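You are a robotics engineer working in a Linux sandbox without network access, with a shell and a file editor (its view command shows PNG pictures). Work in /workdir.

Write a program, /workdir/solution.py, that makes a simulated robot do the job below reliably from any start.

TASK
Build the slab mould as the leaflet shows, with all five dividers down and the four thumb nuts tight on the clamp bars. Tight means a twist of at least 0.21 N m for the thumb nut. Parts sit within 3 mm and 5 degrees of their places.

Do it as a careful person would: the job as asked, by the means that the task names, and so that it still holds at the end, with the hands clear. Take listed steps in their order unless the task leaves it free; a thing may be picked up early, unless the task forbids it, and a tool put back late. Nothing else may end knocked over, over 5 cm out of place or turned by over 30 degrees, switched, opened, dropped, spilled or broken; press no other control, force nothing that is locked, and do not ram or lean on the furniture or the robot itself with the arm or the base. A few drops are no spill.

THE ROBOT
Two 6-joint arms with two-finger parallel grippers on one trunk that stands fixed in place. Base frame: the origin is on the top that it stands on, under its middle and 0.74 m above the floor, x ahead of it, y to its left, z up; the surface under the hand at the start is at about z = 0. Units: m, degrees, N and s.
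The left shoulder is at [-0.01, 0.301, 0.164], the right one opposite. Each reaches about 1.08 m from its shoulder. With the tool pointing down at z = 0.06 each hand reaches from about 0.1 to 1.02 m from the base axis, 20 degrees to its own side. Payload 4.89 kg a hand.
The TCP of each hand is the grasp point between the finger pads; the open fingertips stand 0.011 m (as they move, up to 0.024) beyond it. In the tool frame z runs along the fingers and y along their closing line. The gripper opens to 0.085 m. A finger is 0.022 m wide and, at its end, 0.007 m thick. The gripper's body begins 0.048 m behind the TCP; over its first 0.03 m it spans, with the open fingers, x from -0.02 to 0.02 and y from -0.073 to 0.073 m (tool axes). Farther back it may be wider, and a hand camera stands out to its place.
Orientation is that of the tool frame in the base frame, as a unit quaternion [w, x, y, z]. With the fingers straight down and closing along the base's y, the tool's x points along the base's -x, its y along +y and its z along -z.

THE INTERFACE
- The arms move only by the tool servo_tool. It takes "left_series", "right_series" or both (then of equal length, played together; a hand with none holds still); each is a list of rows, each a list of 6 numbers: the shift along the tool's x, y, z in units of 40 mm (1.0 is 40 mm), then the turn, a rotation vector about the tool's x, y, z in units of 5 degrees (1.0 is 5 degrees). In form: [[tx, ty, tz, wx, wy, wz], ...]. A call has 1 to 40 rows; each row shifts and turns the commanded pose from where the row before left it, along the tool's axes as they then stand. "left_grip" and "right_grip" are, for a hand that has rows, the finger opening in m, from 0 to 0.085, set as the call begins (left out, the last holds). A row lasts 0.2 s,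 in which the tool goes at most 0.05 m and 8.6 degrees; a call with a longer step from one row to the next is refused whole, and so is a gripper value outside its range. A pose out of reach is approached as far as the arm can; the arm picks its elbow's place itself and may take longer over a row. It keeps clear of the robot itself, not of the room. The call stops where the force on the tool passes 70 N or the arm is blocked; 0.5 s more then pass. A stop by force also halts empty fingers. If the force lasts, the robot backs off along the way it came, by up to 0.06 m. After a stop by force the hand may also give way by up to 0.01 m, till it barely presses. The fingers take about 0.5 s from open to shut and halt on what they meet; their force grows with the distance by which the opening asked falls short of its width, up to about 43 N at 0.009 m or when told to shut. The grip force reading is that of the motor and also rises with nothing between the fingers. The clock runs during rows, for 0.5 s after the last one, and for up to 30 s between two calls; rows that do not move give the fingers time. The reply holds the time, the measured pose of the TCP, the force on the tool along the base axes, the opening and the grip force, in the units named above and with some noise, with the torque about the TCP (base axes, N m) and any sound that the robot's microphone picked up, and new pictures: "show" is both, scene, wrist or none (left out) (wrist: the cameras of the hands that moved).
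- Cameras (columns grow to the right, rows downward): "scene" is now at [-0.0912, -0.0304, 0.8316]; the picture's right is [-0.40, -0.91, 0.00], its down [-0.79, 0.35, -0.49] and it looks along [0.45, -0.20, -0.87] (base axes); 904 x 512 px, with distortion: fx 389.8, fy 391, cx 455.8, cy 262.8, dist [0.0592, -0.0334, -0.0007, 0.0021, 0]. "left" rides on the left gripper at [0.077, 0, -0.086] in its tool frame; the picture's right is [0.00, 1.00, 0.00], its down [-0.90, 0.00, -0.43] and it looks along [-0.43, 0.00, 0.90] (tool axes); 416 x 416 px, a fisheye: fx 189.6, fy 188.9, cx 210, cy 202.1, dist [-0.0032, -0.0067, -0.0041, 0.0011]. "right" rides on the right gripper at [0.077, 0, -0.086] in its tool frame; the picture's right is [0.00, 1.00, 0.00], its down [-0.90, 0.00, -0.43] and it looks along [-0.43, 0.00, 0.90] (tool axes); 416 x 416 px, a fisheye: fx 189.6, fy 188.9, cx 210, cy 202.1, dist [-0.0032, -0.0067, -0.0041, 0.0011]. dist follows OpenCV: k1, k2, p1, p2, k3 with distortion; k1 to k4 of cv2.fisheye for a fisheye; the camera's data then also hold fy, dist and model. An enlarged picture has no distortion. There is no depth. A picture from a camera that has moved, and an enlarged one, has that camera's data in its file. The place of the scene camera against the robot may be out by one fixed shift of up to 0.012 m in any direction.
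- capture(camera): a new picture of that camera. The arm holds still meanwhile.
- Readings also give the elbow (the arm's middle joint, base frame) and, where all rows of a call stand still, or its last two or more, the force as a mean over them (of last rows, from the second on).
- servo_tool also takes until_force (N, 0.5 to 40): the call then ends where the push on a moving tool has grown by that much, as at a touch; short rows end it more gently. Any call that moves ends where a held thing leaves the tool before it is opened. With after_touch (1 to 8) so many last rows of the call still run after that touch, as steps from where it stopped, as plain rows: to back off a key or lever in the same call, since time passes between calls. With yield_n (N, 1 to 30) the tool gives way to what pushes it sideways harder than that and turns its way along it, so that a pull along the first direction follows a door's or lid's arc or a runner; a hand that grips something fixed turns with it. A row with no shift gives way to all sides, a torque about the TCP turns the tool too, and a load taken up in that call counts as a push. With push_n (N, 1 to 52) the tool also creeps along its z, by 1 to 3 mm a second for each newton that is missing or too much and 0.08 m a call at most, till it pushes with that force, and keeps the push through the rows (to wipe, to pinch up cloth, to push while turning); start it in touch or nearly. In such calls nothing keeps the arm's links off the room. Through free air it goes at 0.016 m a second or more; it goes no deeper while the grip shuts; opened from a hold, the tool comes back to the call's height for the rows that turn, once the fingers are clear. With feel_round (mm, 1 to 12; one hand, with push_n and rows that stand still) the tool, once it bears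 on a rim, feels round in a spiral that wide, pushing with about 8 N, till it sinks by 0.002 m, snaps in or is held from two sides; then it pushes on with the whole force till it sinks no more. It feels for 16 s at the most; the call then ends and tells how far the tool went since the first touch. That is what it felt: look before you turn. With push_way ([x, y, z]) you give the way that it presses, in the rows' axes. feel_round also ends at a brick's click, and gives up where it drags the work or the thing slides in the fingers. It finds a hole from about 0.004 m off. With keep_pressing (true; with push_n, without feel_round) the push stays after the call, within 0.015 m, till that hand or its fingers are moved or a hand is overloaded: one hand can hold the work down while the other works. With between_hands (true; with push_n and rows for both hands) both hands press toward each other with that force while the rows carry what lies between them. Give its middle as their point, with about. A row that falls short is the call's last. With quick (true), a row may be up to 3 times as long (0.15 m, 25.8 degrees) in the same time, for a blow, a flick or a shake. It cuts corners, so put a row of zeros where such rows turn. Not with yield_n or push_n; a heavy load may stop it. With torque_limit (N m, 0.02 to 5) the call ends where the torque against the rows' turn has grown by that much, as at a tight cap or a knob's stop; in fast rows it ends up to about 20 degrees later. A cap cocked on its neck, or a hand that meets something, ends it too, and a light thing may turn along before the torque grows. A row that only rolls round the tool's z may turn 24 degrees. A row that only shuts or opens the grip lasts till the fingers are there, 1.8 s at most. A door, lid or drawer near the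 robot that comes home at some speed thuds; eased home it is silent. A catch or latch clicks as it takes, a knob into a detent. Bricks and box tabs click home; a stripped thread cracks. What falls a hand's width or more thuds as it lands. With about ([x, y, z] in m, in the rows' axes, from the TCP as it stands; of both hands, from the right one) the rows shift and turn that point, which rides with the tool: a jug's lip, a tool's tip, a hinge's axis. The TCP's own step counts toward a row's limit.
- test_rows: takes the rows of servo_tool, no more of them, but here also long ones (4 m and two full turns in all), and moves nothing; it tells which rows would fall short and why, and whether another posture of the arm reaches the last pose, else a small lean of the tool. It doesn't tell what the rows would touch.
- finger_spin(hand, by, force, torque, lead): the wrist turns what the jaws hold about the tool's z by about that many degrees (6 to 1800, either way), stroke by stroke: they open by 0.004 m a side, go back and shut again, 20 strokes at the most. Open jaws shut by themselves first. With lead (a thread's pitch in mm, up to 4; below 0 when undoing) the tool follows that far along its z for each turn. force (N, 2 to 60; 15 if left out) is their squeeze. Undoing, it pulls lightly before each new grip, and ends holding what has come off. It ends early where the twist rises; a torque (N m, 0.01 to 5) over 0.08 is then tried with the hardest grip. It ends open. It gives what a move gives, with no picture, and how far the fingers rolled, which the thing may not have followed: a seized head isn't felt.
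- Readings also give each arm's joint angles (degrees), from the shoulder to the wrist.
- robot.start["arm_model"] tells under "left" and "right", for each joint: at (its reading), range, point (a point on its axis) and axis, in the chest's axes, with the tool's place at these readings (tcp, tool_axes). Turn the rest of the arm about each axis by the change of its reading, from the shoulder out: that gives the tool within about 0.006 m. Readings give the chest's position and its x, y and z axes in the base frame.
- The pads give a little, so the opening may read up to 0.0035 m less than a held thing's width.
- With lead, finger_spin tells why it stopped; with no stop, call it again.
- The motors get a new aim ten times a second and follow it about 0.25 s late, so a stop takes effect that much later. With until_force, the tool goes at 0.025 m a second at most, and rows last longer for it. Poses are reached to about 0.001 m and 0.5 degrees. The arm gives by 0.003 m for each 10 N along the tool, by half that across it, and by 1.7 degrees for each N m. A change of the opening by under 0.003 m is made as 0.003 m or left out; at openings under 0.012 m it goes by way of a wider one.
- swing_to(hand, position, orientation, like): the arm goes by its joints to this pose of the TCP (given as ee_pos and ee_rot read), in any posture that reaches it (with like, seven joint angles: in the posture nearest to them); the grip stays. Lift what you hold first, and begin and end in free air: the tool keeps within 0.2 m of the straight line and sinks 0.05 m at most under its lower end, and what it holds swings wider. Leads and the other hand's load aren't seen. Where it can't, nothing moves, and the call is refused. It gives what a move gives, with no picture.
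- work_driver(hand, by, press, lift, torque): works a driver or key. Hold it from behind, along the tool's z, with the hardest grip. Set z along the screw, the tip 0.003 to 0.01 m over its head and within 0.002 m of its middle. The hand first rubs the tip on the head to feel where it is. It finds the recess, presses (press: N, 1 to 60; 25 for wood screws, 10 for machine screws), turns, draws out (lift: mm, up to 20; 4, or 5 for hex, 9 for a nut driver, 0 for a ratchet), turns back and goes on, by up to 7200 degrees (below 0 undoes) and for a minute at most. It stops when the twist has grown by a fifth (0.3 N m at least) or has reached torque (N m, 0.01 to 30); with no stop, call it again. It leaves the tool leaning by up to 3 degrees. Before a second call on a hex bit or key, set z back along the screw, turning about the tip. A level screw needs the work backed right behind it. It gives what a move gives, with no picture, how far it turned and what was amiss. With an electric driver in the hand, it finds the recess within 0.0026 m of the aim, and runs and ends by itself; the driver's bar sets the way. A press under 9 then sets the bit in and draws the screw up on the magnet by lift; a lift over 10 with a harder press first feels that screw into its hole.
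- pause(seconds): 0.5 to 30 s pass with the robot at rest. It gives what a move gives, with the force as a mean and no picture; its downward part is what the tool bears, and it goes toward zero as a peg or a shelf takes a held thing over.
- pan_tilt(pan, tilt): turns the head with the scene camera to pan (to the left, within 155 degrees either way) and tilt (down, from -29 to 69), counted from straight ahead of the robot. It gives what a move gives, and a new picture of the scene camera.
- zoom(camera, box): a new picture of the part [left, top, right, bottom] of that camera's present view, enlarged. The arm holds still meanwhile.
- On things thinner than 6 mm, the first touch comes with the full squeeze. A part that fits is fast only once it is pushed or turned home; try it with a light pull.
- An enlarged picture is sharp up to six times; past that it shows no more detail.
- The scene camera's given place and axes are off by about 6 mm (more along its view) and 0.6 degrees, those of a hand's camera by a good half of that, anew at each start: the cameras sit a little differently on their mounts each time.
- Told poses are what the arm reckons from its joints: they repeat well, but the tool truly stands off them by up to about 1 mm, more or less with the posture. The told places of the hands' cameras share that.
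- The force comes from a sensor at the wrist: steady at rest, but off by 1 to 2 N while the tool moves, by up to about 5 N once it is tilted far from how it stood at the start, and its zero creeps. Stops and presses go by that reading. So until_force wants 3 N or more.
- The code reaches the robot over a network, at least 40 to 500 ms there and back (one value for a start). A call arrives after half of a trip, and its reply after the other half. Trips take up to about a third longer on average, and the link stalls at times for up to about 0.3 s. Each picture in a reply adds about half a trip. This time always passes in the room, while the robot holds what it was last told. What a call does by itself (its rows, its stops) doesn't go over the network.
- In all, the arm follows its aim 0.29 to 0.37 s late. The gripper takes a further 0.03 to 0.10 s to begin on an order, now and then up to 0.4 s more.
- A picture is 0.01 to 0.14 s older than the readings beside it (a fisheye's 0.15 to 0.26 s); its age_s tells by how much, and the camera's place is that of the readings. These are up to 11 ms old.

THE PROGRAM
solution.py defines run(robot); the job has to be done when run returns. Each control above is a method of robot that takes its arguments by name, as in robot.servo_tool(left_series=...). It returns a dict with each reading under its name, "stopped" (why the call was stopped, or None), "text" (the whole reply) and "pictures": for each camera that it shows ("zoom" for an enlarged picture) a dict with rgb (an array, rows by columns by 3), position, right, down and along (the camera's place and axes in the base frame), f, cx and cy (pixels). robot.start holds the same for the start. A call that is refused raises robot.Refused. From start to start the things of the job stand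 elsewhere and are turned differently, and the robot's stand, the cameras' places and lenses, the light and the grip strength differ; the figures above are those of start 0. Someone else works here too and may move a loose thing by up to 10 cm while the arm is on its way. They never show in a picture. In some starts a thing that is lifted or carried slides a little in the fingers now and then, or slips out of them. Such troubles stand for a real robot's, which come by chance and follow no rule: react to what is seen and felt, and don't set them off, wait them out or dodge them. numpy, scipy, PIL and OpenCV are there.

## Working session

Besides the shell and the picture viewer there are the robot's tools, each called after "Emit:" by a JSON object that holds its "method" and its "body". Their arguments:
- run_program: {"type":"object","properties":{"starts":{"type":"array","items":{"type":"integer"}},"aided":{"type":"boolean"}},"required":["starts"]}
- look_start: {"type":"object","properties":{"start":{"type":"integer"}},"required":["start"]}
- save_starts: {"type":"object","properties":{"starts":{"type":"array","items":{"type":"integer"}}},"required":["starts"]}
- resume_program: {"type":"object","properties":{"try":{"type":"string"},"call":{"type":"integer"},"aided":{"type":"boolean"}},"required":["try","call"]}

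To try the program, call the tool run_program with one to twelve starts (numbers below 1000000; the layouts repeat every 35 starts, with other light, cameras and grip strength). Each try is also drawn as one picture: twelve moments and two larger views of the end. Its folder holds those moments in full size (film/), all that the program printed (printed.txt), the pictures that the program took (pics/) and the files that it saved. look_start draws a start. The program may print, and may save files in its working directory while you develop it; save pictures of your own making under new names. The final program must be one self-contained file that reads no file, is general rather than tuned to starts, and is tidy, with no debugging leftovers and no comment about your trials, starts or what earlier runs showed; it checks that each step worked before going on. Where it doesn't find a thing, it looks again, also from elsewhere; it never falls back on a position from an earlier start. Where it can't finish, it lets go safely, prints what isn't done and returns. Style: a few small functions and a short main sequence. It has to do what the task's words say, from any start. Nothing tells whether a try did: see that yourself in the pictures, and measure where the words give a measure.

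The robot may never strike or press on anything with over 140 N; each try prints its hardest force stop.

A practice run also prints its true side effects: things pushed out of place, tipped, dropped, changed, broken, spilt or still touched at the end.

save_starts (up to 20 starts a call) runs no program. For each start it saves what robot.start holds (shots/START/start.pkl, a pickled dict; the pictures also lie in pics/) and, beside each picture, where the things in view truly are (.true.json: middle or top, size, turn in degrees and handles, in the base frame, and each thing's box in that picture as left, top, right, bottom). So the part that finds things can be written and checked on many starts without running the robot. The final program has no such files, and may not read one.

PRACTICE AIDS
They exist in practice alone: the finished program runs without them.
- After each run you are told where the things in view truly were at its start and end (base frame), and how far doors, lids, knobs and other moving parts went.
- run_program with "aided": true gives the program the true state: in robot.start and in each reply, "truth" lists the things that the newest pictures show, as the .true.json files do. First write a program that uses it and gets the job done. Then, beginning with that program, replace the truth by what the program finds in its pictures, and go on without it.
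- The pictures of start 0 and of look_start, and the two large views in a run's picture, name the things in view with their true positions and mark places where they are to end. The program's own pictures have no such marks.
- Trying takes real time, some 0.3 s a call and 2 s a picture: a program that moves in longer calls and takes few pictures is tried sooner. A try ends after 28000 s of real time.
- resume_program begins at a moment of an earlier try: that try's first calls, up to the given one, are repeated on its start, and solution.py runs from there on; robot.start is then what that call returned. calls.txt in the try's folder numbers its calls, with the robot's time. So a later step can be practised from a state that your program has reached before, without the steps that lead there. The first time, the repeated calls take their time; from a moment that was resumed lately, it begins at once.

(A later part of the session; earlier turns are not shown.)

```bash
cd /workdir && cat src/50_job.py
```

```text
# ---------------------------------------------------------------- taking and leaving parts

def inspect(bench, grip):
    """Look closely at a part from above its grip, and from higher up if it is not there."""
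    arm, part, hand = grip.arm, grip.part, grip.part.pose @ grip.hand
    go(bench, arm, hand @ pose(z=LOOK), then=[hand], grip=LOOK_OPENING)
    if not (bench.refresh(arm.look(), part)
            or any(bench.refresh(view, part) for view in peek(bench, arm, [hand @ pose(z=z) for z in (.22, .15)]))):
        bench.parts.remove(part)
        bench.mistakes.append(part.pose)
        raise Trouble(f"a {part.kind.name} is not where it was seen")


def straddle(bench, grip):
    """Bring the open fingers down on both sides of a part. Returns the picture from there."""
    arm, hand = grip.arm, grip.part.pose @ grip.hand
    if gap(arm.aim, hand @ pose(z=LOOK))[0] > .01 or gap(arm.aim, hand)[1] > 5:
        go(bench, arm, hand @ pose(z=LOOK), then=[hand])
    travel(arm, [hand @ pose(z=.04)], grip=grip.opening, rest=1)
    arm.move(hand, until_force=6)
    view = arm.look()
    if (view.hand - hand)[2, 3] > .003:
        bench.bumps += [(view.hand @ pose(0, s * (grip.opening / 2 + .004), -TIP - .005), np.full(3, .005)) for s in (-1, 1)]
        raise Trouble(f"the fingers met something beside a {grip.part.kind.name}")
    return view


def pinch(grip):
    grip.arm.grip(0)
    if not grip.arm.feels(grip.part.kind):
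        grip.arm.grip(max(grip.opening, grip.arm.opening + .007))
        raise Trouble(f"the fingers did not close on a {grip.part.kind.name}")
    grip.arm.look()


def lift(arm):
    """Lift a part from between its neighbours, stopping if it snags."""
    travel(arm, [arm.aim @ pose(z=LOOK)], until_force=12)


def take(bench, grip, errand):
    """Grip a part, lift it clear and do the errand with it."""
    arm, part, before = grip.arm, grip.part, grip.part.pose
    view = straddle(bench, grip)
    if not bench.confirm(view, part, .003, .45 if part.kind.foot else .65) or gap(part.pose, before)[0] > .005:
        raise Trouble(f"a {part.kind.name} has moved")
    pinch(grip)
    x, _, z = (inv(view.hand) @ part.pose)[:3, 3]
    arm.held, arm.hold, arm.errand = part, frame(grip.hold[:3, :3], (x, grip.hold[1, 3], z)), errand
    lift(arm)
    errand()


def let_go(arm, opening):
    """Open the fingers and draw back to where the hand can look."""
    arm.grip(opening)
    arm.held = arm.errand = None
    travel(arm, [arm.aim @ pose(z=.045)])
    travel(arm, [arm.aim @ pose(z=LOOK - .045)], grip=LOOK_OPENING)


def height_over(arm, T):
    return (arm.pose @ arm.hold - T)[2, 3]


def sink(arm, T, force):
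    """Lower the held part to a little under the height of a pose. Returns whether it was stopped."""
    stop = arm.move(raised(arm.aim, -height_over(arm, T) - .004), until_force=force)
    arm.look()
    if not arm.feels(arm.held.kind):
        raise Trouble(f"a {arm.held.kind.name} has left the fingers")
    return bool(stop)


# ---------------------------------------------------------------- making room

def touch_down(bench, arm, T):
    """Carry the held part to a place on the table and press it flat there."""
    go(bench, arm, over(T) @ inv(arm.hold), then=[T @ inv(arm.hold)])
    travel(arm, [raised(T, .05) @ inv(arm.hold)])
    sink(arm, raised(T, -.012), 8)


def set_down(bench, grip, T):
    """Stand the held part on the table."""
    touch_down(bench, grip.arm, T)
    bench.put(grip.part, T)
    let_go(grip.arm, grip.part.kind.width + .014)


def free_spots(bench, grip, keep_out=(), suits=lambda T: True):
    """Roomy places on the table to which a grip can take its part, the nearest first."""
    part, yaw = grip.part, yaw_of(grip.part.pose @ grip.hand @ grip.hold)
    spots = np.array([pose(x, y, 0, yaw + turn) for x in np.arange(.15, .6, .05) for y in np.arange(-.9, .36, .05)
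                      for turn in (0, 45, -45, 90, -90, 180)])
    spots = spots[bench.overlap(carried(spots, part_balls(part.kind, .033)), bench.boxes(part) + list(keep_out)) < 0]
    costs = site_costs(bench, grip.arm, part, spots @ inv(grip.hold))[0]
    order = np.argsort(costs + 2 * norm((spots - part.pose)[:, :2, 3], axis=1))
    spots = spots[order[costs[order] < 1]]
    spots = spots[np.sort(np.unique(spots[:, :2, 3], axis=0, return_index=True)[1])]
    return (T for T in itertools.islice(filter(suits, spots), 12) if carrying_cost(bench, grip, T) < 1.5)


def put_aside(bench, grip):
    """Stand a part that may have shifted in the fingers on the table, to be gripped afresh."""
    grip.arm.hold, grip.part.pose = grip.hold, grip.arm.aim @ pose(z=-LOOK) @ grip.hold
    T = next(free_spots(bench, grip._replace(hand=inv(grip.hold))), None)
    if T is None:
        raise NoWay(f"no room to put a {grip.part.kind.name} down")
    set_down(bench, grip, T)


def move_aside(bench, part, **wishes):
    """Take a loose part to a roomy place. Returns whether there was a way to."""
    def choice(arms):
        return next(((grip, T) for arm in arms for grip in easy_grips(bench, part, [arm])[:3]
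                     for T in free_spots(bench, grip, **wishes)), (None, None))
    grip, T = choice(sorted(bench.arms, key=lambda arm: polar(arm, part.pose)[0]))
    if grip:
        inspect(bench, grip)
        grip, T = choice([grip.arm])
    if grip:
        take(bench, grip, lambda: set_down(bench, grip, T))
    return bool(grip)


def relay(bench, part):
    """Move a part to where one of the arms can take it on to its seat. Returns whether there was a way to."""
    def serves(T):
        before, part.pose = part.pose, T
        cost = best_plan(bench, [part], bench.open_slots(part.kind), bench.arms, upright=True).cost
        part.pose = before
        return cost < TOO_RISKY
    return move_aside(bench, part, suits=serves)


def cramping(bench, bases):
    """For poses of the base: by how much the mould would be too near the robot for the arms to turn and reach."""
    points = carried(bases, np.c_[np.r_[STUDS, STUDS * [1, 0, 1]], np.zeros(8)])[..., :2]
    limits = [((0, 0), .12)] + [(arm.linkage.shoulder[:2] + offset, radius) for arm in bench.arms
                                for offset, radius in (((0, 0), .215), ((.165, -.035 * arm.linkage.sign), .074))]
    return sum(np.maximum(radius - norm(points - centre, axis=-1).min(-1), 0) for centre, radius in limits)


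def slides(bench, movable):
    """Less cramped poses to which the mould can slide, the best first, as (way, movable parts that lie in it)."""
    base = bench.base.pose
    outline = np.c_[BASE.edges[::2, 2] * [1, 1, .5], np.full(len(BASE.edges[::2]), .012)]
    steps = np.array(list(itertools.product(np.arange(-.06, .25, .015), np.arange(-.1, .45, .02), range(-90, 91, 15))))
    goals = np.array([pose(x, y) @ base @ pose(yaw=yaw) for x, y, yaw in steps])
    gains = cramping(bench, base) - cramping(bench, goals)
    feet = np.array([POLE[0]] + [arm.linkage.column[-1] for arm in bench.arms])

    def meets(poses, boxes):
        balls = carried([base, *poses], outline)
        depths = [box_overlap(balls, [box]) for box in boxes] + [bench.overlap(balls, []), ball_overlap(balls, feet)]
        return np.any([depth[1:] > max(0, depth[0] + MM) for depth in depths], 0)
    order = np.argsort(norm(steps * [1, 1, .002], axis=1) - 20 * gains)
    goals = goals[order[gains[order] >= min(.008, cramping(bench, base))]]
    for goal in goals[~meets(goals, bench.surroundings(*movable))]:
        way = between(base, goal, .015, 5)
        if not meets(way, bench.surroundings(*movable)).any():
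            yield way, [part for part in movable if meets(way, [part.box]).any()]


def slide(bench, grip, goal):
    """Drag the mould by a side board to a pose."""
    arm, handle, before = grip.arm, grip.part.seat @ grip.hand, bench.base.pose
    way = [T @ handle for T in between(before, goal)]
    go(bench, arm, before @ handle @ pose(z=LOOK), then=[before @ handle, *way], grip=LOOK_OPENING)
    if not bench.track_mould(arm.look()) or gap(before, bench.base.pose)[0] > .006:
        raise Trouble("the mould is not where it was")
    straddle(bench, grip)
    pinch(grip)
    handle = inv(bench.base.pose) @ arm.aim
    arm.follow([T @ handle for T in between(bench.base.pose, goal, .008, 2)], until_force=35)
    moved = arm.pose @ inv(handle)
    bench.move_base(pose(*moved[:2, 3], 0, yaw_of(moved)))
    let_go(arm, grip.opening)
    bench.track_mould(arm.look())


def make_room(bench, urgent):
    """Slide a mould that stands too near the robot away from it; only if that ends the squeeze, unless it is
    urgent. Returns whether anything was moved."""
    base = bench.base.pose
    if cramping(bench, base) < (.001 if urgent else .008) or not bench.built(SIDE):
        return False
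    handles = sorted((grip for part in bench.built(SIDE) for grip in easy_grips(bench, part, bench.arms)[:12]),
                     key=lambda grip: grip.cost)
    near = min(bench.arms, key=lambda arm: polar(arm, base)[0])

    def can_drag(grip, T):
        bench.move_base(T)
        cost = site_costs(bench, grip.arm, grip.part, [grip.part.pose @ grip.hand])[0][0]
        bench.move_base(base)
        return cost < 1.5 and (grip.arm is near or cramping(bench, T) < cramping(bench, base) + .01)
    for movable in [bench.loose(NUT)] + bool(urgent) * [[part for part in bench.loose() if not part.kind.foot]]:
        for way, blocking in itertools.islice(slides(bench, movable), 30):
            if not urgent and cramping(bench, way[-1]) > .004:
                break
            grip = next((grip for grip in handles if all(can_drag(grip, T) for T in way[::-3])), None)
            if grip and not blocking:
                slide(bench, grip, way[-1])
                return True
            if grip and move_aside(bench, blocking[0], keep_out=[BASE.box(T) for T in way]):
                return True
    return False


# ---------------------------------------------------------------- building parts in

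def stripe_end(view, start, end, flanked):
    """The point between start and end at which a divider's upper edge fades, and how sharply it does."""
    points = np.linspace(start, end, 300)
    aside = np.outer([-3.8, -1.3, -1, 0, 1, 1.3, 3.8], view.hand[:3, 1] * MM)
    colour = cv2.remap(view.image, np.float32(view.project(points[:, None] + aside)), None, cv2.INTER_LINEAR,
                       borderMode=cv2.BORDER_REPLICATE)
    colour = cv2.blur(colour, (1, 7))
    middle = colour[:, 1:6].mean(1)
    contrast = norm(flanked * colour[:, ::6] - middle[:, None], axis=2).min(1)
    drop = np.minimum(contrast[:-8] - contrast[8:], norm(middle[:-8] - middle[8:], axis=1)) / (contrast[:-8] + 40)
    return points[drop.argmax() + 4], drop.max()


def held_divider(arm, view):
    """A held divider's pose: its height from where it passes between the pads, the rest from its near end."""
    kind = arm.held.kind
    T, share = fit([view], kind.edges, view.hand @ arm.hold, dict(y=.0005, yaw=.1), reaches=(2, 2))
    end = np.array([-np.sign(arm.hold[0, 0]) * kind.length / 2, 0, kind.height])
    a, b = apply(inv(view.hand) @ T, [end, end * [0, 0, 1]])
    pad, up = apply(view.hand, a + (b - a) * (-PAD - a[0]) / (b - a)[0]), view.hand[:3, 2]
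    found, _ = stripe_end(arm.zoom(view, pad), pad - .015 * up, pad + .004 * up, False)
    if norm(found - pad) > .002:
        T = pose(*found - pad) @ T
    corner, out = apply(T, end - [0, 0, .002]), T[:3, 0] * np.sign(end[0])
    if view.sees([corner])[0]:
        found, sharpness = stripe_end(arm.zoom(view, corner), corner - .014 * out, corner + .014 * out, True)
        T = pose(*(found - corner) * (sharpness > .2)) @ T
    return T, max(share, .6)


def held_solid(arm, view):
    """A held board's, bar's or nut's pose; its height and lean are changed only where it has clearly slid."""
    kind, T = arm.held.kind, view.hand @ arm.hold
    at_end = abs(kind.edges[..., 0]).min(1) > kind.length / 2 - .1 * MM
    edges = np.repeat(kind.edges, 1 + 2 * at_end * (kind is END), 0)
    spread = dict(x=.003, y=.0005, yaw=.01 if kind is NUT else .3)
    best, share = fit([view], edges, T, spread, reaches=(3, 2, 2))
    for free, gain in ((dict(z=.004), .08), (dict(z=.004, pitch=3), .15)):
        if share < 1 - gain:
            S, better = max((fit([view], edges, T @ pose(x * MM, 0, z * MM), {**spread, **free})
                             for x in (0, -4, 4) for z in (0, -5, -10)), key=lambda f: f[1] - 2 * gap(f[0], T)[0])
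            if better > share + gain:
                best, share = S, better
    return best, share


def measure_hold(arm, view):
    T, share = (held_divider if arm.held.kind.foot else held_solid)(arm, view)
    if share < .6:
        raise Trouble(f"the {arm.held.kind.name} is not in the fingers as it was")
    arm.held.pose, arm.hold = T, inv(view.hand) @ T


def target(bench, kind, seat):
    """A seat's pose, shifted as the boards that are to guide the part's ends are shifted."""
    T, guides = bench.base.pose @ seat, bench.built({END: SIDE, LONG: END, CROSS: SIDE}.get(kind, BASE))
    if not guides:
        return T
    ends = []
    for end in (seat @ pose(-kind.length / 2), seat @ pose(kind.length / 2)):
        guide = min(guides, key=lambda part: gap(part.seat, end)[0])
        ends.append((inv(T) @ guide.pose @ inv(SEATS[guide.kind][guide.slot]) @ end)[:2, 3])
    return T @ pose(*np.mean(ends, 0), yaw=np.degrees((ends[1] - ends[0])[1] / kind.length))


def nudge(arm, hand, goal):
    """The step, out of those that the motors can make, that brings the held part's ends nearest to their goal."""
    head = pose(*hand[:3, 3], arm.readings["head pan, tilt"][0])
    need = inv(head) @ goal @ inv(hand @ arm.hold) @ head
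    steps = np.r_[need[:3, 3] / MM, 2 * Rotation.from_matrix(need[:3, :3]).as_euler("ZYX", degrees=True)]
    ends = [(s * arm.held.kind.length / 2, 0, 0) for s in (-1, 1)]
    near = [np.zeros(6)] + [np.round(steps) + (x, y, 0, yaw, 0, 0) for x, y, yaw in itertools.product((-1, 0, 1), repeat=3)]
    moves = [head @ pose(*step[:3] * MM, *step[3:] / 2) @ inv(head) for step in near]
    misses = [norm((apply(move @ hand @ arm.hold, ends) - apply(goal, ends)) * [1, 1, .2], axis=1).max() for move in moves]
    return None if misses[0] < max(.6 * MM, min(misses) + .25 * MM) and abs(steps[4:]).max() < 1 else moves[np.argmin(misses[1:]) + 1]


def line_up(bench, arm, seat, height):
    """Look from beside the seat, then bring the held part's underside to a height right over it."""
    above = raised(seat, STUD_TOP + .016 - seat[2, 3])
    beside = min((above @ pose(y=y) for y in (-.04, .04)), key=lambda T: norm(T[:2, 3]))
    travel(arm, [bench.base.pose @ beside @ inv(arm.hold)])
    view = arm.look()
    measure_hold(arm, view)
    if not bench.track_mould(view, [arm.held.box]):
        raise Trouble("the mould is not where it was")
    goal = raised(target(bench, arm.held.kind, seat), height - seat[2, 3])
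    for _ in range(3):
        move = nudge(arm, view.hand, goal)
        if move is None:
            return
        travel(arm, [move @ arm.aim])
        view = arm.look()


def wiggle(arm, radius, drift=0.):
    """Circle the held part while pressing it lightly down, so that it finds its way in. The circle's middle lies
    off by the drift along the part."""
    centre = pose(*(arm.aim @ arm.hold)[:2, 0] * drift) @ arm.aim
    turns = np.linspace(0, 1, 24)
    circle = [pose(radius * np.cos(8 * s), radius * np.sin(8 * s), -.002 * s - .0005) @ centre for s in turns]
    arm.follow(circle + [raised(centre, z) for z in (-.0025, -.003)] + [raised(centre, -.004)] * 4)


def lower_in(bench, arm, seat):
    """Lower the held part into its grooves or over its studs, till it goes no further."""
    kind = arm.held.kind
    grooved = kind not in (SIDE, BAR)
    entry = pose(z=RIM if grooved else STUD_TOP)
    line_up(bench, arm, seat, entry[2, 3] + .005)
    weight, moment = arm.reading("mean force")[2], arm.reading("moment")
    stopped = sink(arm, entry, 6)
    for radius in (.0015, .003, None):
        if not stopped and arm.reading("mean force")[2] < weight + 1.2:
            break
        if not radius:
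            raise Trouble(f"a {kind.name} does not find its way in")
        free_end = (arm.reading("moment") - moment) @ (arm.aim @ arm.hold)[:3, 1]
        wiggle(arm, radius, radius * grooved * np.sign(free_end) * (abs(free_end) > .1))
        stopped = arm.follow([arm.aim] * 2)
    for force, slack in ((7, .0025), (12, .0025), (18, .012)):
        sink(arm, seat, force)
        if height_over(arm, seat) < slack:
            return
        wiggle(arm, .0015)
    raise Trouble(f"a {kind.name} does not go down")


def start_nut(bench, arm, seat):
    """Set the held nut on the tip of its stud."""
    top = pose(z=STUD_TOP)
    line_up(bench, arm, seat, STUD_TOP + .005)
    sink(arm, raised(top, -.005), 4)
    for search in ({}, dict(feel_round=3)):
        arm.follow([arm.aim] * 5, push_n=8, **search)
        if height_over(arm, top) < -.003:
            return
    raise Trouble("a thumb nut does not find its stud")


def spin_tight(arm):
    """Spin the nut between the fingers down. Returns whether it took the full twist."""
    for _ in range(9):
        arm.readings.update(arm.robot.finger_spin(hand=arm.side, by=1800, lead=LEAD, torque=TWIST))
        arm.aim = arm.pose
        if arm.readings["stopped"]:
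            return "rose to the torque" in arm.readings["stopped"]
    return False


def press_home(arm, part):
    """Press on a built part with shut fingers, from a little above it. Returns how much too high it stands."""
    def excess():
        tips = apply(arm.pose, [(x, y, .0013 - TIP) for x in (-.011, .011) for y in (-.007, .007)])
        return tips[:, 2].min() - part.pose[2, 3] - part.kind.height
    travel(arm, [arm.aim @ pose(y=.0035)], grip=0, rest=2)
    for force in (8, 20):
        arm.move(raised(arm.aim, -excess() - .006), until_force=force)
        arm.follow([arm.aim])
        found = excess()
        if found < .002:
            break
    return found


def secure(bench, plan, hand):
    """Tighten a part if it is a nut, then feel whether it is down."""
    arm, part = plan.grip.arm, plan.grip.part
    if gap(arm.aim, hand)[0] > .01:
        go(bench, arm, hand @ pose(z=LOOK), then=[hand], grip=plan.opening)
    if part.kind is NUT:
        travel(arm, [raised(hand, .003)], until_force=8)
    tight = part.kind is not NUT or spin_tight(arm)
    travel(arm, [raised(arm.aim if part.kind is NUT else hand, .035)])
    excess = press_home(arm, part)
    arm.errand = None
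    if not (tight and abs(excess) < .0025):
        bench.lose(part)
        raise Trouble(f"a {part.kind.name} does not sit as it should")
    travel(arm, [raised(arm.aim, .01), raised(arm.aim, .01) @ pose(z=LOOK - .03)], grip=LOOK_OPENING)
    bench.track_mould(arm.look())


def build_in(bench, plan):
    """Take the held part to its seat and see that it sits there."""
    arm, part = plan.grip.arm, plan.grip.part
    seat = SEATS[part.kind][plan.slot] @ pose(yaw=plan.turn)
    hands = [bench.base.pose @ seat @ pose(yaw=turn) @ inv(arm.hold) for turn in ((0, -50, -100, -150) if part.kind is NUT else (0,))]
    go(bench, arm, bench.base.pose @ over(seat) @ inv(arm.hold), then=hands)
    arm.errand = lambda: put_aside(bench, plan.grip)
    (start_nut if part.kind is NUT else lower_in)(bench, arm, seat)
    part.slot, part.seat, part.pose = plan.slot, seat, bench.base.pose @ seat
    arm.grip(plan.opening)
    hand = arm.aim
    arm.held, arm.errand = None, lambda: secure(bench, plan, hand)
    arm.errand()


# ---------------------------------------------------------------- the job

def add_part(bench, kind):
    """Build in the next part of a kind, or do what has to come before that."""
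    for arm in bench.arms:
        if arm.errand:
            return arm.errand()
    if not bench.loose(kind):
        return bench.take_stock(look_round(bench))
    plan = best_plan(bench, bench.loose(kind), bench.open_slots(kind), bench.arms)
    awkward = plan.cost > TOO_RISKY
    if make_room(bench, awkward) or awkward and relay(bench, plan.grip.part):
        return
    if plan.grip.cost < 2 * TOO_RISKY:
        inspect(bench, plan.grip)
        plan = best_plan(bench, [plan.grip.part], [plan.slot], [plan.grip.arm])
    if plan.cost > 2 * TOO_RISKY:
        raise NoWay(f"no grip on a {kind.name}")
    take(bench, plan.grip, lambda: build_in(bench, plan))


def back_off(bench):
    """After trouble: lift the hands clear, and forget a part that has left the fingers."""
    for arm in bench.arms:
        if arm.held and not arm.feels(arm.held.kind):
            arm.held = arm.errand = None
        lowest = height_over(arm, pose()) if arm.held else arm.pose[2, 3] - TIP
        if lowest < CRUISE - .01:
            arm.move(raised(arm.aim, CRUISE - lowest), until_force=15)


def get_ready(bench):
    views = look_round(bench)
    for arm in bench.arms[::-1]:
        calibrate(bench, arm)
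    bench.room = find_room(views, bench.base.pose)
    bench.take_stock(views)


def run(robot):
    bench = Bench(robot)
    get_ready(bench)
    for kind in ORDER:
        for _ in range(kind.count + 10):
            if bench.open_slots(kind):
                try:
                    add_part(bench, kind)
                except Trouble:
                    back_off(bench)
        if bench.open_slots(kind):
            return
```

```bash
cd /workdir && cat dev/hook.py dev/x3.py dev/x2.py b.sh dev/mall.sh; ls dev; nproc
```

```text
# ======== dev wrapper
import sys as _sys, pickle as _pk, time as _time, traceback as _tb, os as _os
_G=globals()
_CFG=eval(open('/workdir/dev/cfg.txt').read())
class _Rec:
    def __init__(s,robot):
        s._r=robot; s.start=robot.start; s.Refused=robot.Refused; s.n=_CFG.get('call',0); s.last=robot.start
        s._f=open('rec.pkl','wb'); s._dump(('start',{'call':s.n},robot.start))
    def _dump(s,e):
        r=e[2]
        if isinstance(r,dict) and r.get('pictures'):
            r=dict(r); r['pictures']={k:dict(p,rgb=cv2.imencode('.png',p['rgb'],[cv2.IMWRITE_PNG_COMPRESSION,1])[1]) for k,p in r['pictures'].items()}
        _pk.dump((e[0],e[1],r),s._f); s._f.flush()
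    def __getattr__(s,name):
        if name.startswith('__'): raise AttributeError(name)
        def call(**k):
            s.n+=1
            if (name in('capture','zoom') or 'show' in k) and _B: _save('v%d'%s.n)
            try: r=getattr(s._r,name)(**k)
            except s._r.Refused as e:
                s._dump((name,k,str(e))); print('   #',s.n,name,'REFUSED',e); raise
            s._dump((name,k,r)); _show(s.n,name,k,r); s.last=r
            return r
        return call
def _e6(T): return '[%.1f %.1f %.1f | %.1f %.1f %.1f]'%(*T[:3,3]*1e3,*Rotation.from_matrix(T[:3,:3]).as_euler('ZYX',degrees=True))
def _show(n,name,k,r):
    x={a:b for a,b in r.items() if not a.startswith(('left_','right_','left joints','right joints','chest','head','stops so far','stopped in')) and a not in('text','stopped','time_s','truth','pictures')}
    if name in('capture','zoom','test_rows','pan_tilt'): print('   #',n,name,x or ''); return
    for side in ('left','right'):
        if side+'_series' in k or k.get('hand')==side:
            o=' '.join('%s=%s'%(a.replace(side+'_',''),round(b,4) if isinstance(b,float) else b) for a,b in k.items() if 'series' not in a and a not in('hand',)).replace('show=wrist','LOOK')
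            w,a,b,c=r[side+'_ee_rot'];T=frame(Rotation.from_quat([a,b,c,w]).as_matrix(),r[side+'_ee_pos'])@TOOL
            print('   #',n,'t%.0f'%r['time_s'],side[0].upper(),len(k.get(side+'_series',[])),o,_e6(T),'F',*r.get(side+'_mean force',r[side+'_wrist_force']),'M',*r[side+'_moment'],'w%.1f'%(r[side+'_gripper_width']*1e3),('STOP '+r['stopped'].split('): ')[-1].split(';')[0][:70].replace('the force on the tool changed by as much as was asked','touch')) if r['stopped'] else '',('EXTRA '+str(x)) if x else '')
_B=[];_CK=[None];_none=None
class _P(_pk.Pickler):
    def persistent_id(s,o):
        if isinstance(o,_Rec): return 'robot'
        if type(o).__name__=='function' and o.__name__=='<lambda>': return '_none'
        if isinstance(o,Kind): return [k for k,v in _G.items() if v is o][0]
        if isinstance(o,type) and _G.get(o.__name__) is o: return o.__name__
        if isinstance(o,np.ndarray) and o.size>1e5 and not (s.full and o.shape==GRID_SHAPE): return 'big'
def _save(tag):
    import io
    f=io.BytesIO();p=_P(f);p.full=tag[0]=='c';p.dump(_B[0])
    if _CK[0] is None:_CK[0]=open('ck.pkl','wb')
    _pk.dump((tag,__import__('zlib').compress(f.getvalue(),1)),_CK[0]);_CK[0].flush()
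def _load(run,tag,robot=None):
    import io,glob,zlib
    f=open(glob.glob(f'/workdir/runs/{run}*/ck.pkl')[0],'rb')
    while True:
        t,d=_pk.load(f)
        if t==tag: break
    u=_pk.Unpickler(io.BytesIO(zlib.decompress(d)));u.persistent_load=lambda n:robot if n=='robot' else np.ones(GRID_SHAPE) if n=='big' else _G[n]
    return u.load()
def _fmt(a):
    if isinstance(a,Kind): return a.name
    if isinstance(a,Part): return a.kind.name+_e6(a.pose)
    if isinstance(a,Arm): return a.side
    if isinstance(a,Plan): return 'plan %.1f slot%d turn%d %s'%(a.cost,a.slot,a.turn,_fmt(a.grip))
    if isinstance(a,Grip): return 'grip %.1f %s %s hand%s o%.0f'%(a.cost,a.arm.side,_fmt(a.part),_e6(a.hand),a.opening*1e3)
    if isinstance(a,np.ndarray) and a.shape==(4,4): return _e6(a)
    if isinstance(a,(float,np.floating)): return '%.3f'%a
    if isinstance(a,(int,str,bool,np.bool_)): return str(a)
    return ''
def _trace(owner,name,before=None,after=None):
    if not (name in owner if isinstance(owner,dict) else hasattr(owner,name)): return
    f=owner[name] if isinstance(owner,dict) else getattr(owner,name)
    def g(*a,**k):
        if before: before(*a)
        r=f(*a,**k)
        if after: after(r,*a)
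        return r
    owner.__setitem__(name,g) if isinstance(owner,dict) else setattr(owner,name,g)
def _say(name): return lambda *a:print('>',name,*[s for s in map(_fmt,a) if s])
class _Done(BaseException): pass
def _step(b,kind):
    n=b.arms[0].robot.n;print('=====',kind.name,'call',n,'t',b.readings['time_s'],'cpu %.0f'%_time.process_time());_save('c%d'%n)
    if _CFG.get('stop')==kind.name: raise _Done
def _stock(r,b,*a):
    print('  room',*[_e6(T) for T,_ in b.room]);print('  base',_e6(b.base.pose),'clutter',(b.clutter==0).sum())
    for k in ORDER: print('  stock',k.name,*[_e6(p.pose) for p in b.loose(k)])
def _install():
    for n in 'inspect take build_in calibrate look_round set_down slide move_aside back_off put_aside wiggle recover hand_over'.split(): _trace(_G,n,_say(n))
    _trace(_G,'add_part',_step);_trace(Bench,'take_stock',None,_stock)
    _trace(_G,'calibrate',None,lambda r,b,a:print('  mount',_e6(a.mount),_e6(b.base.pose)))
    _trace(_G,'fit',None,lambda r,*a:_G.__setitem__('_share',r[1]))
    _trace(_G,'locate',None,lambda r,*a:_G.__setitem__('_share',r[1]))
    _trace(_G,'measure_hold',None,lambda r,a,*v:print('      hold',_e6(a.hold),'%.2f'%_share))
    _trace(_G,'nudge',lambda a,h,g:print('      err',_e6(inv(g)@h@a.hold)))
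    _trace(Bench,'confirm',None,lambda r,b,v,p,*a:print('      confirm',_fmt(p),'%.2f'%_share))
    _trace(Bench,'measure_mould',None,lambda r,b,*a:print('      mould %.2f'%r,_e6(b.base.pose),*['%s%d(%.1f %.1f %.1f)'%(p.kind.name[0],p.slot,*(inv(SEATS[p.kind][p.slot])@p.seat)[:2,3]*1e3,wrap(yaw_of(inv(SEATS[p.kind][p.slot])@p.seat),180)) for p in b.built() if p.kind in(SIDE,END,LONG)]))
    _trace(_G,'press_home',None,lambda r,*a:print('excess %.1f'%(r*1e3)));_trace(_G,'spin_tight',None,lambda r,*a:print('tight',r))
    _trace(Trouble,'__init__',lambda s,*a:print('!! TROUBLE',*a))
    if 'code' in _CFG: exec(open('/workdir/dev/'+_CFG['code']).read(),_G)
_run=run
def run(robot):
    out=_sys.stdout; _sys.stdout=open('o.txt','w',buffering=1)
    np.set_printoptions(precision=2,suppress=True,linewidth=200)
    R=_Rec(robot);_install();init=Bench.__init__
    def make(b,robot):
        if 'call' in _CFG:
            b.__dict__.update(_load(_CFG['run'],_CFG.get('tag','c')+str(_CFG['call']),R).__dict__);_G['get_ready']=lambda b:None
            for a in b.arms: a.__dict__.setdefault('errand',None)
            b.__dict__.setdefault('lost',[])
        else: init(b,robot)
        _B.append(b)
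    Bench.__init__=make
    try: _run(R)
    except _Done: pass
    except Exception: print(_tb.format_exc()); print(_tb.format_exc()[-300:],file=out)
    print('END t',R.last['time_s'],'cpu %.0f'%_time.process_time())
    _sys.stdout=out
exec(open('/workdir/dev/x2.py').read().split('def _zooms')[0],_G)
_trace(_G,'measure_hold',None,lambda r,a,*v:_truehold(a,None))
def _views(b,arm,P):
    r,bearing,*_=polar(arm,P);out=[]
    for dx,dy in((.06,0),(0,.07),(-.06,0),(0,-.07)):
        out+=peek(b,arm,[pose(P[0,3]+dx,P[1,3]+dy,z,bearing-20*arm.linkage.sign+tw)@pose(.06) for z in(.24,.3) for tw in(0,60,-60,120,-120)])
    return out
def _drop(b,plan,rng):
    arm,part=plan.grip.arm,plan.grip.part;k=part.kind
    seat=SEATS[k][plan.slot]@pose(yaw=plan.turn);goal=b.base.pose@over(seat)@inv(arm.hold)
    way=route(b,arm,arm.aim,goal,arm.opening,arm.load)[1];H=way[min(len(way)-1,int(rng.uniform(.1,1.25)*len(way)))]
    go(b,arm,H);v=arm.look()
    if not k.foot:
        _truehold(arm,None)
        for x in ((0,) if k is NUT else (-k.length/2+.012,-.02)): arm.zoom(v,apply(v.hand,(x,0,arm.hold[2,3]+k.height)))
    arm.move(H@pose(roll=rng.choice([-1,1])*rng.uniform(3,10)));arm.grip(.06);arm.held=arm.errand=None
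    part.pose=H@arm.hold;b.lose(part);n=arm.robot.n;_save('d%d'%n)
    print('DROP',k.name,n,_e6(part.pose));_views(b,arm,part.pose);print('DROPEND',arm.robot.n)
def _run(robot):
    b=Bench(robot);get_ready(b);seed=int(abs(b.base.pose[0,3])*1e5);rng=np.random.default_rng(seed)
    late=b.base.pose[1,3]<-.15
    todo=[(SIDE,0),(SIDE,0),(END,0),(END,0),(LONG,0),(NUT,1),(LONG,1),(NUT,1),(CROSS,1),(BAR,1),(CROSS,1),(NUT,1)] if late else [(SIDE,0),(NUT,1),(END,1),(SIDE,1),(LONG,1),(CROSS,1),(BAR,1),(END,1),(NUT,1),(LONG,1)]
    for k,d in todo:
        try:
            if not d: add_part(b,k);continue
            plan=best_plan(b,b.loose(k),b.open_slots(k)[:len(b.loose(k))],b.arms);inspect(b,plan.grip);plan=best_plan(b,[plan.grip.part],[plan.slot],[plan.grip.arm])
            if plan.grip.cost<4: take(b,plan.grip,lambda:_drop(b,plan,rng))
        except Trouble: back_off(b)
def _truehold(arm,tag):
    T=arm.readings.get('truth') or []
    T=T['things'] if isinstance(T,dict) else T
    k=arm.held.kind if arm.held else tag
    c=[t for t in T if t['name']==k.name]
    if c:
        t=min(c,key=lambda t:norm(np.array(t['centre'])-arm.pose[:3,3]))
        p=apply(inv(arm.pose),np.array(t['centre']))-[0,0,k.height/2]
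        print('      TRUE hold',np.round(p*1e3,1),'tilt',t['tilt'],'span %.0f'%((t['foot_top_z'][1]-t['foot_top_z'][0]-k.height)*1e3))
def _zooms(arm,kind,hold):
    if kind.foot:
        v=arm.look()
        near=(hold@pose(-kind.length/2))[0,3];far=(hold@pose(kind.length/2))[0,3];near,far=min(near,far),max(near,far)
        for x in (near+.008,-.060,-.028,far): arm.zoom(v,apply(v.hand,(x,0,hold[2,3]+kind.height)))
_trace(_G,'measure_hold',None,lambda r,a,*v:_truehold(a,None))
_trace(_G,'line_up',None,lambda r,b,a,*v:_zooms(a,a.held.kind,a.hold))
_trace(_G,'lift',lambda a:(_truehold(a,None),_zooms(a,a.held.kind,a.hold)))
#!/bin/sh
# usage: b.sh "dict(stop='thumb nut',run='017',call=12)"
cd /workdir; echo "${1:-dict()}" > dev/cfg.txt; cat src/*.py dev/hook.py > solution.py; cp solution.py dev/core.py; python3 -c "import solution" && rm -rf __pycache__
#!/bin/sh
cd /workdir/dev; export OMP_NUM_THREADS=1 OPENBLAS_NUM_THREADS=1
echo ${@:-$(seq 0 34)} | tr ' ' '\n' | xargs -P2 -n1 timeout 250 python3 mock.py > m0.txt 2>&1; sort -n m0.txt | python3 -c "
import sys,re
for l in sys.stdin: print(re.sub(r'(BACK\([^)]*\) ?)\1+',r'\1* ',l.rstrip())[:260])"
a1.py
a2.py
a3.py
a4.py
c0.py
c1.py
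cfg.txt
core.py
d0.py
d1.py
e0.py
e1.py
ed.py
en.py
g1.py
g9.txt
h0.py
hook.py
ins.py
kin.py
layouts.png
layouts.py
lib0.py
ln.sh
m.jpg
m0.txt
m1.txt
m2.jpg
mall.sh
mock.py
mont.py
mv17.txt
mv20.txt
mv26.txt
mv9.txt
p1.py
p2.py
rec.py
rooms.pkl
rooms.py
rv.py
s0.py
s1.py
sh.py
sm.py
t.py
t1.py
th.py
u0.py
u1.py
u2.py
v0.py
w0.txt
w1.txt
why.py
x1.py
x2.py
x3.py
z0.py
z1.py
z2.py
z3.py
2
```

```bash
cd /workdir && ./b.sh "dict(code='x3.py')" && cat dev/cfg.txt dev/sm.py dev/ln.sh dev/rv.py dev/sh.py dev/ed.py dev/mock.py
```

```text
dict(code='x3.py')
import sys,glob,re
for pat in sys.argv[1:]:
  for d in sorted(glob.glob(f'/workdir/runs/{pat}' + ('' if 'start' in pat else '*'))):
    print('##',d.split('/')[-1]);n=0;line=[];kind=None
    for l in open(d+'/o.txt'):
        m=re.match(r'\s+# (\d+)',l)
        if m:
            n=int(m[1]);s=re.search(r'STOP (.*?)( EXTRA|$)',l.rstrip());x=re.search(r'EXTRA (.*)',l)
            if s and not s[1].startswith(('touch','it sank','the twist at the wrist rose to')): line.append(f'#{n} STOP {s[1][:45]};')
            if x and not re.match(r"\{'(fingers rolled': [\d.]+, 'strokes': \d+\}|the \w+ tool went since)",x[1]): line.append(f'#{n} {x[1][:110]};')
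            if 'REFUSED' in l: line.append(l.strip()[:150])
        elif l.startswith('====='):
            k=l.split()[1][:2];line.append(('\n ' if k!=kind and len(' '.join(line).split('\n')[-1])>80 else '')+f'{k}@{l.split()[4]}');kind=k
        elif l.startswith('!!'): line.append(f'!{n} '+l[11:].strip()[:60]+';')
        elif re.match(r'> (slide|set_down|look_round|put_aside|wiggle|recover|hand_over)',l): line.append(f'[{l.split()[1]}@{n}]')
        elif l.startswith(('END','Not done','Done')) or 'Error' in l: line.append(l.strip())
    print(' ',*line)
#!/bin/sh
# ln.sh run from to
awk -v a=$2 -v b=$3 '/^   # /{n=$2} n>=a&&n<=b' /workdir/runs/$1/o.txt | sed 's/  */ /g; s/-0\.0 /0 /g; s/ 0\.0 / 0 /g; s/-\?0\.0\]/0]/g' | cut -c1-${4:-150}
from core import *
from core import _load,_e6 as e6
from rec import load
from mont import mont
np.set_printoptions(precision=3,suppress=True,linewidth=170)
_R={}
def calls(run):
    if run not in _R:
        R=load(run,False);n=R[0][1].get('call',0);_R[run]={n+i:e for i,e in enumerate(R)}
    return _R[run]
def view(run,n):
    name,k,r=calls(run)[n];b=_load(run,'v%d'%n);a=[a for a in b.arms if a.side==k.get('camera',list(r['pictures'])[0])][0]
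    p=dict(list(r['pictures'].values())[0]);p['rgb']=cv2.imdecode(p['rgb'],1)
    return b,a,View(p,a)
def draw(v,items,s=2):
    im=cv2.resize(v.rgb,None,fx=s,fy=s,interpolation=cv2.INTER_CUBIC)
    for P,c in items:
        for u in v.project(P): cv2.circle(im,tuple(np.int32(np.clip((u+.5)*s-.5,-1e4,1e4)*8)),7,c,-1,cv2.LINE_AA,3)
    return im
def overlay(b,v,s=2):
    I=[]
    for p in [b.base]+b.parts:
        P=apply(p.pose,p.kind.edges[:,2]);I.append((P[v.sees(P,b.boxes(p))],(255,0,0) if p.seat is not None or p is b.base else (0,255,0)))
    return draw(v,I,s)
from rv import *
import sys
ims=[]
for a in sys.argv[1:]:
    if '_' in a: run=a;continue
    b,arm,v=view(run,int(a));im=overlay(b,v)
    cs,_=cv2.findContours(np.uint8(v.clear),cv2.RETR_LIST,cv2.CHAIN_APPROX_SIMPLE);cv2.drawContours(im,[c*2 for c in cs],-1,(0,255,255),1)
    cv2.putText(im,run[4:]+' '+a,(5,30),0,1,(255,255,0),2);ims.append(im)
k=min(3,len(ims)) if len(ims)!=4 and len(ims)<7 else 4
ims+=[ims[0]*0]*(-len(ims)%k)
M=np.vstack([np.hstack(ims[i:i+k]) for i in range(0,len(ims),k)]);f=min(1,1600/M.shape[1])
cv2.imwrite('m.jpg',cv2.resize(M,None,fx=f,fy=f,interpolation=cv2.INTER_AREA)[...,::-1])
def sub(f,a,b):
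    f=f if '/' in f else __import__('glob').glob(f'/workdir/src/{f}*')[0]
    s=open(f).read();assert s.count(a)==1,(s.count(a),a);open(f,'w').write(s.replace(a,b))
def cut(f,a,b,new):
    f=f if '/' in f else __import__('glob').glob(f'/workdir/src/{f}*')[0]
    s=open(f).read();assert s.count(a)==1,(s.count(a),a);i=s.index(a);j=s.index(b,i+1) if b else len(s);open(f,'w').write(s[:i]+new+s[j:])
import core,sys,pickle,time,traceback
from core import *
from core import _e6 as e6,_fmt
from layouts import truth
ROOMS=pickle.load(open('/workdir/dev/rooms.pkl','rb'))
V='-v' in sys.argv
LOG=[]
def say(*a):
    LOG.append(' '.join(map(str,a)))
    if V: print(*a)
class R:
    class Refused(Exception): pass
class FV:
    def __init__(s,a): s.hand=a.aim; s.arm=a
def setpose(a,T):
    x,y,z,w=Rotation.from_matrix((T@TOOL)[:3,:3]).as_quat();a.readings[a.side+'_ee_rot']=[w,x,y,z];a.readings[a.side+'_ee_pos']=T[:3,3].tolist();a.aim=T
ST={}
def follow(a,poses,grip=None,**o):
    if grip is not None: a.readings[a.side+'_gripper_width']=grip or ST['w']
    b=ST['b'];ST['rows']+=len(poses)
    if 'true' in ST and ST['true']:
        balls=a.linkage.balls(poses,a.opening)[0][:,-19:]
        d=box_overlap(balls,ST['true']()).max()
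        if d>0: say('TOUCH%s%.0f'%(a.side[0],d*1e3))
    setpose(a,poses[-1])
Arm.follow=follow
Arm.look=lambda a:FV(a)
def refresh(b,v,p): ST['w']=p.kind.width;return True
Bench.refresh=refresh
Bench.confirm=lambda b,v,p,*a:refresh(b,v,p)
Bench.track_mould=lambda b,*a:ST.__setitem__('w',.026) or True
Bench.sits=lambda *a:True
core.measure_hold=lambda a,v:setattr(a.held,'pose',v.hand@a.hold)
def lower(b,a,seat):
    line_up(b,a,seat,(RIM if a.held.kind in(END,LONG,CROSS) else STUD_TOP)+.005);a.move(b.base.pose@seat@inv(a.hold))
core.lower_in=core.start_nut=lower;core.spin_tight=lambda a:True;core.press_home=lambda *a:0.
def mock_cal(bench,arm):
    old=core.refine;core.refine=lambda *a:(np.zeros(9),np.ones(3))
    FV.camera=np.eye(4);FV.sees=lambda s,p,*a:np.ones(len(p),bool)
    try: CAL(bench,arm)
    finally: core.refine=old
CAL=core.calibrate;core.calibrate=mock_cal
def room_of(s,B):
    room=ROOMS[s];lf=[r for r in room if r[1][0]<.01];walls=[r for r in room if r[1][0]>.01]
    leaves=[(pose(.075,0,.13,pitch=30),.15),(pose(.17,0,.13,pitch=-8.7),.132)]
    if not lf or s==7: lf=[(pose(.516,B[1,3])@l,np.array([.004,.218,h])) for l,h in leaves]
    if not any(h[0]<1 for _,h in walls): walls.append((pose(lf[0][0][0,3]+.645),np.array([.53,2,2])))
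    if not any(h[1]<1 for _,h in walls): walls.append((pose(0,-1.49 if B[1,3]<-.4 else -1.335),np.array([2,.495,2])))
    return lf+walls
def one(s,jig=None):
    LOG.clear();r=R();r.start=pickle.load(open(f'/workdir/shots/{s}/start.pkl','rb'));T=truth(s)
    t=[t for t in T if 'base' in t['name']][0];B=pose(*t['centre'][:2],0,t['yaw']);room=room_of(s,B)
    parts=[Part(k,pose(*t['centre'][:2],k.foot,t['yaw'])) for k in ORDER for t in T if t['name']==k.name]
    base=Part(BASE,B)
    if jig: jig(base,parts,room)
    ST.clear();ST['rows']=0;ST['w']=.026
    ST['true']=lambda:[(base.pose@pose(x,y,STUD_TOP/2),np.array([.004,.004,STUD_TOP/2])) for x,y,_ in STUDS]+room
    init=Bench.__init__
    def make(b,robot): init(b,robot);ST['b']=b
    def stock(b,views):
        if not b.parts:
            b.parts=parts[:]
            for p in parts: b.put(p,p.pose)
    def fbr(b,v): b.base=base;b.room=room
    Bench.__init__=make;Bench.take_stock=stock;core.find_base_and_room=fbr;core.find_room=lambda *a:room
    t0=time.process_time()
    try: core._run(r)
    except Trouble as e: say('FAILED',e)
    finally: Bench.__init__=init
    b=ST['b']
    print(s,'OK ' if len(b.built())==15 else 'BAD%d'%len(b.built()),'cpu%.0f rows%d'%(time.process_time()-t0,ST['rows']),*([] if V else LOG),flush=True)
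    return b
G=core.__dict__
def short(plan): return '%s%s%.1f'%({'clamp bar':'b','thumb nut':'n'}.get(plan.grip.part.kind.name,plan.grip.part.kind.name[0]),plan.grip.arm.side[0].upper(),plan.cost)
core._trace(G,'build_in',lambda b,p:say(_fmt(p) if V else short(p)) if V or p.cost>1.6 else None)
core._trace(G,'slide',lambda b,g,T:say('SLIDE%s%.1f'%(g.arm.side[0],g.cost),np.round((T-b.base.pose)[:2,3]*1e3).astype(int).tolist(),round(wrap(yaw_of(T)-yaw_of(b.base.pose)))))
core._trace(G,'set_down',lambda b,g,T:say('SET%s%.1f'%(g.arm.side[0],g.cost),g.part.kind.name.split()[-1],*([_fmt(g),e6(T)] if V else [])))
core._trace(G,'back_off',lambda *a:say('BACK(%s)'%ST.get('last')))
core._trace(Trouble,'__init__',lambda s,*a:(ST.__setitem__('last',a[0]),V and print('  !',*a)))
core.print=say
NB=[0]
def _limit(*a):
    NB[0]+=1
    if NB[0]>1: NB[0]=0;raise Trouble("limit")
core._trace(G,"back_off",None,_limit)
if __name__=='__main__':
    for s in [int(a) for a in sys.argv[1:] if a.isdigit()] or range(35): one(s)
```

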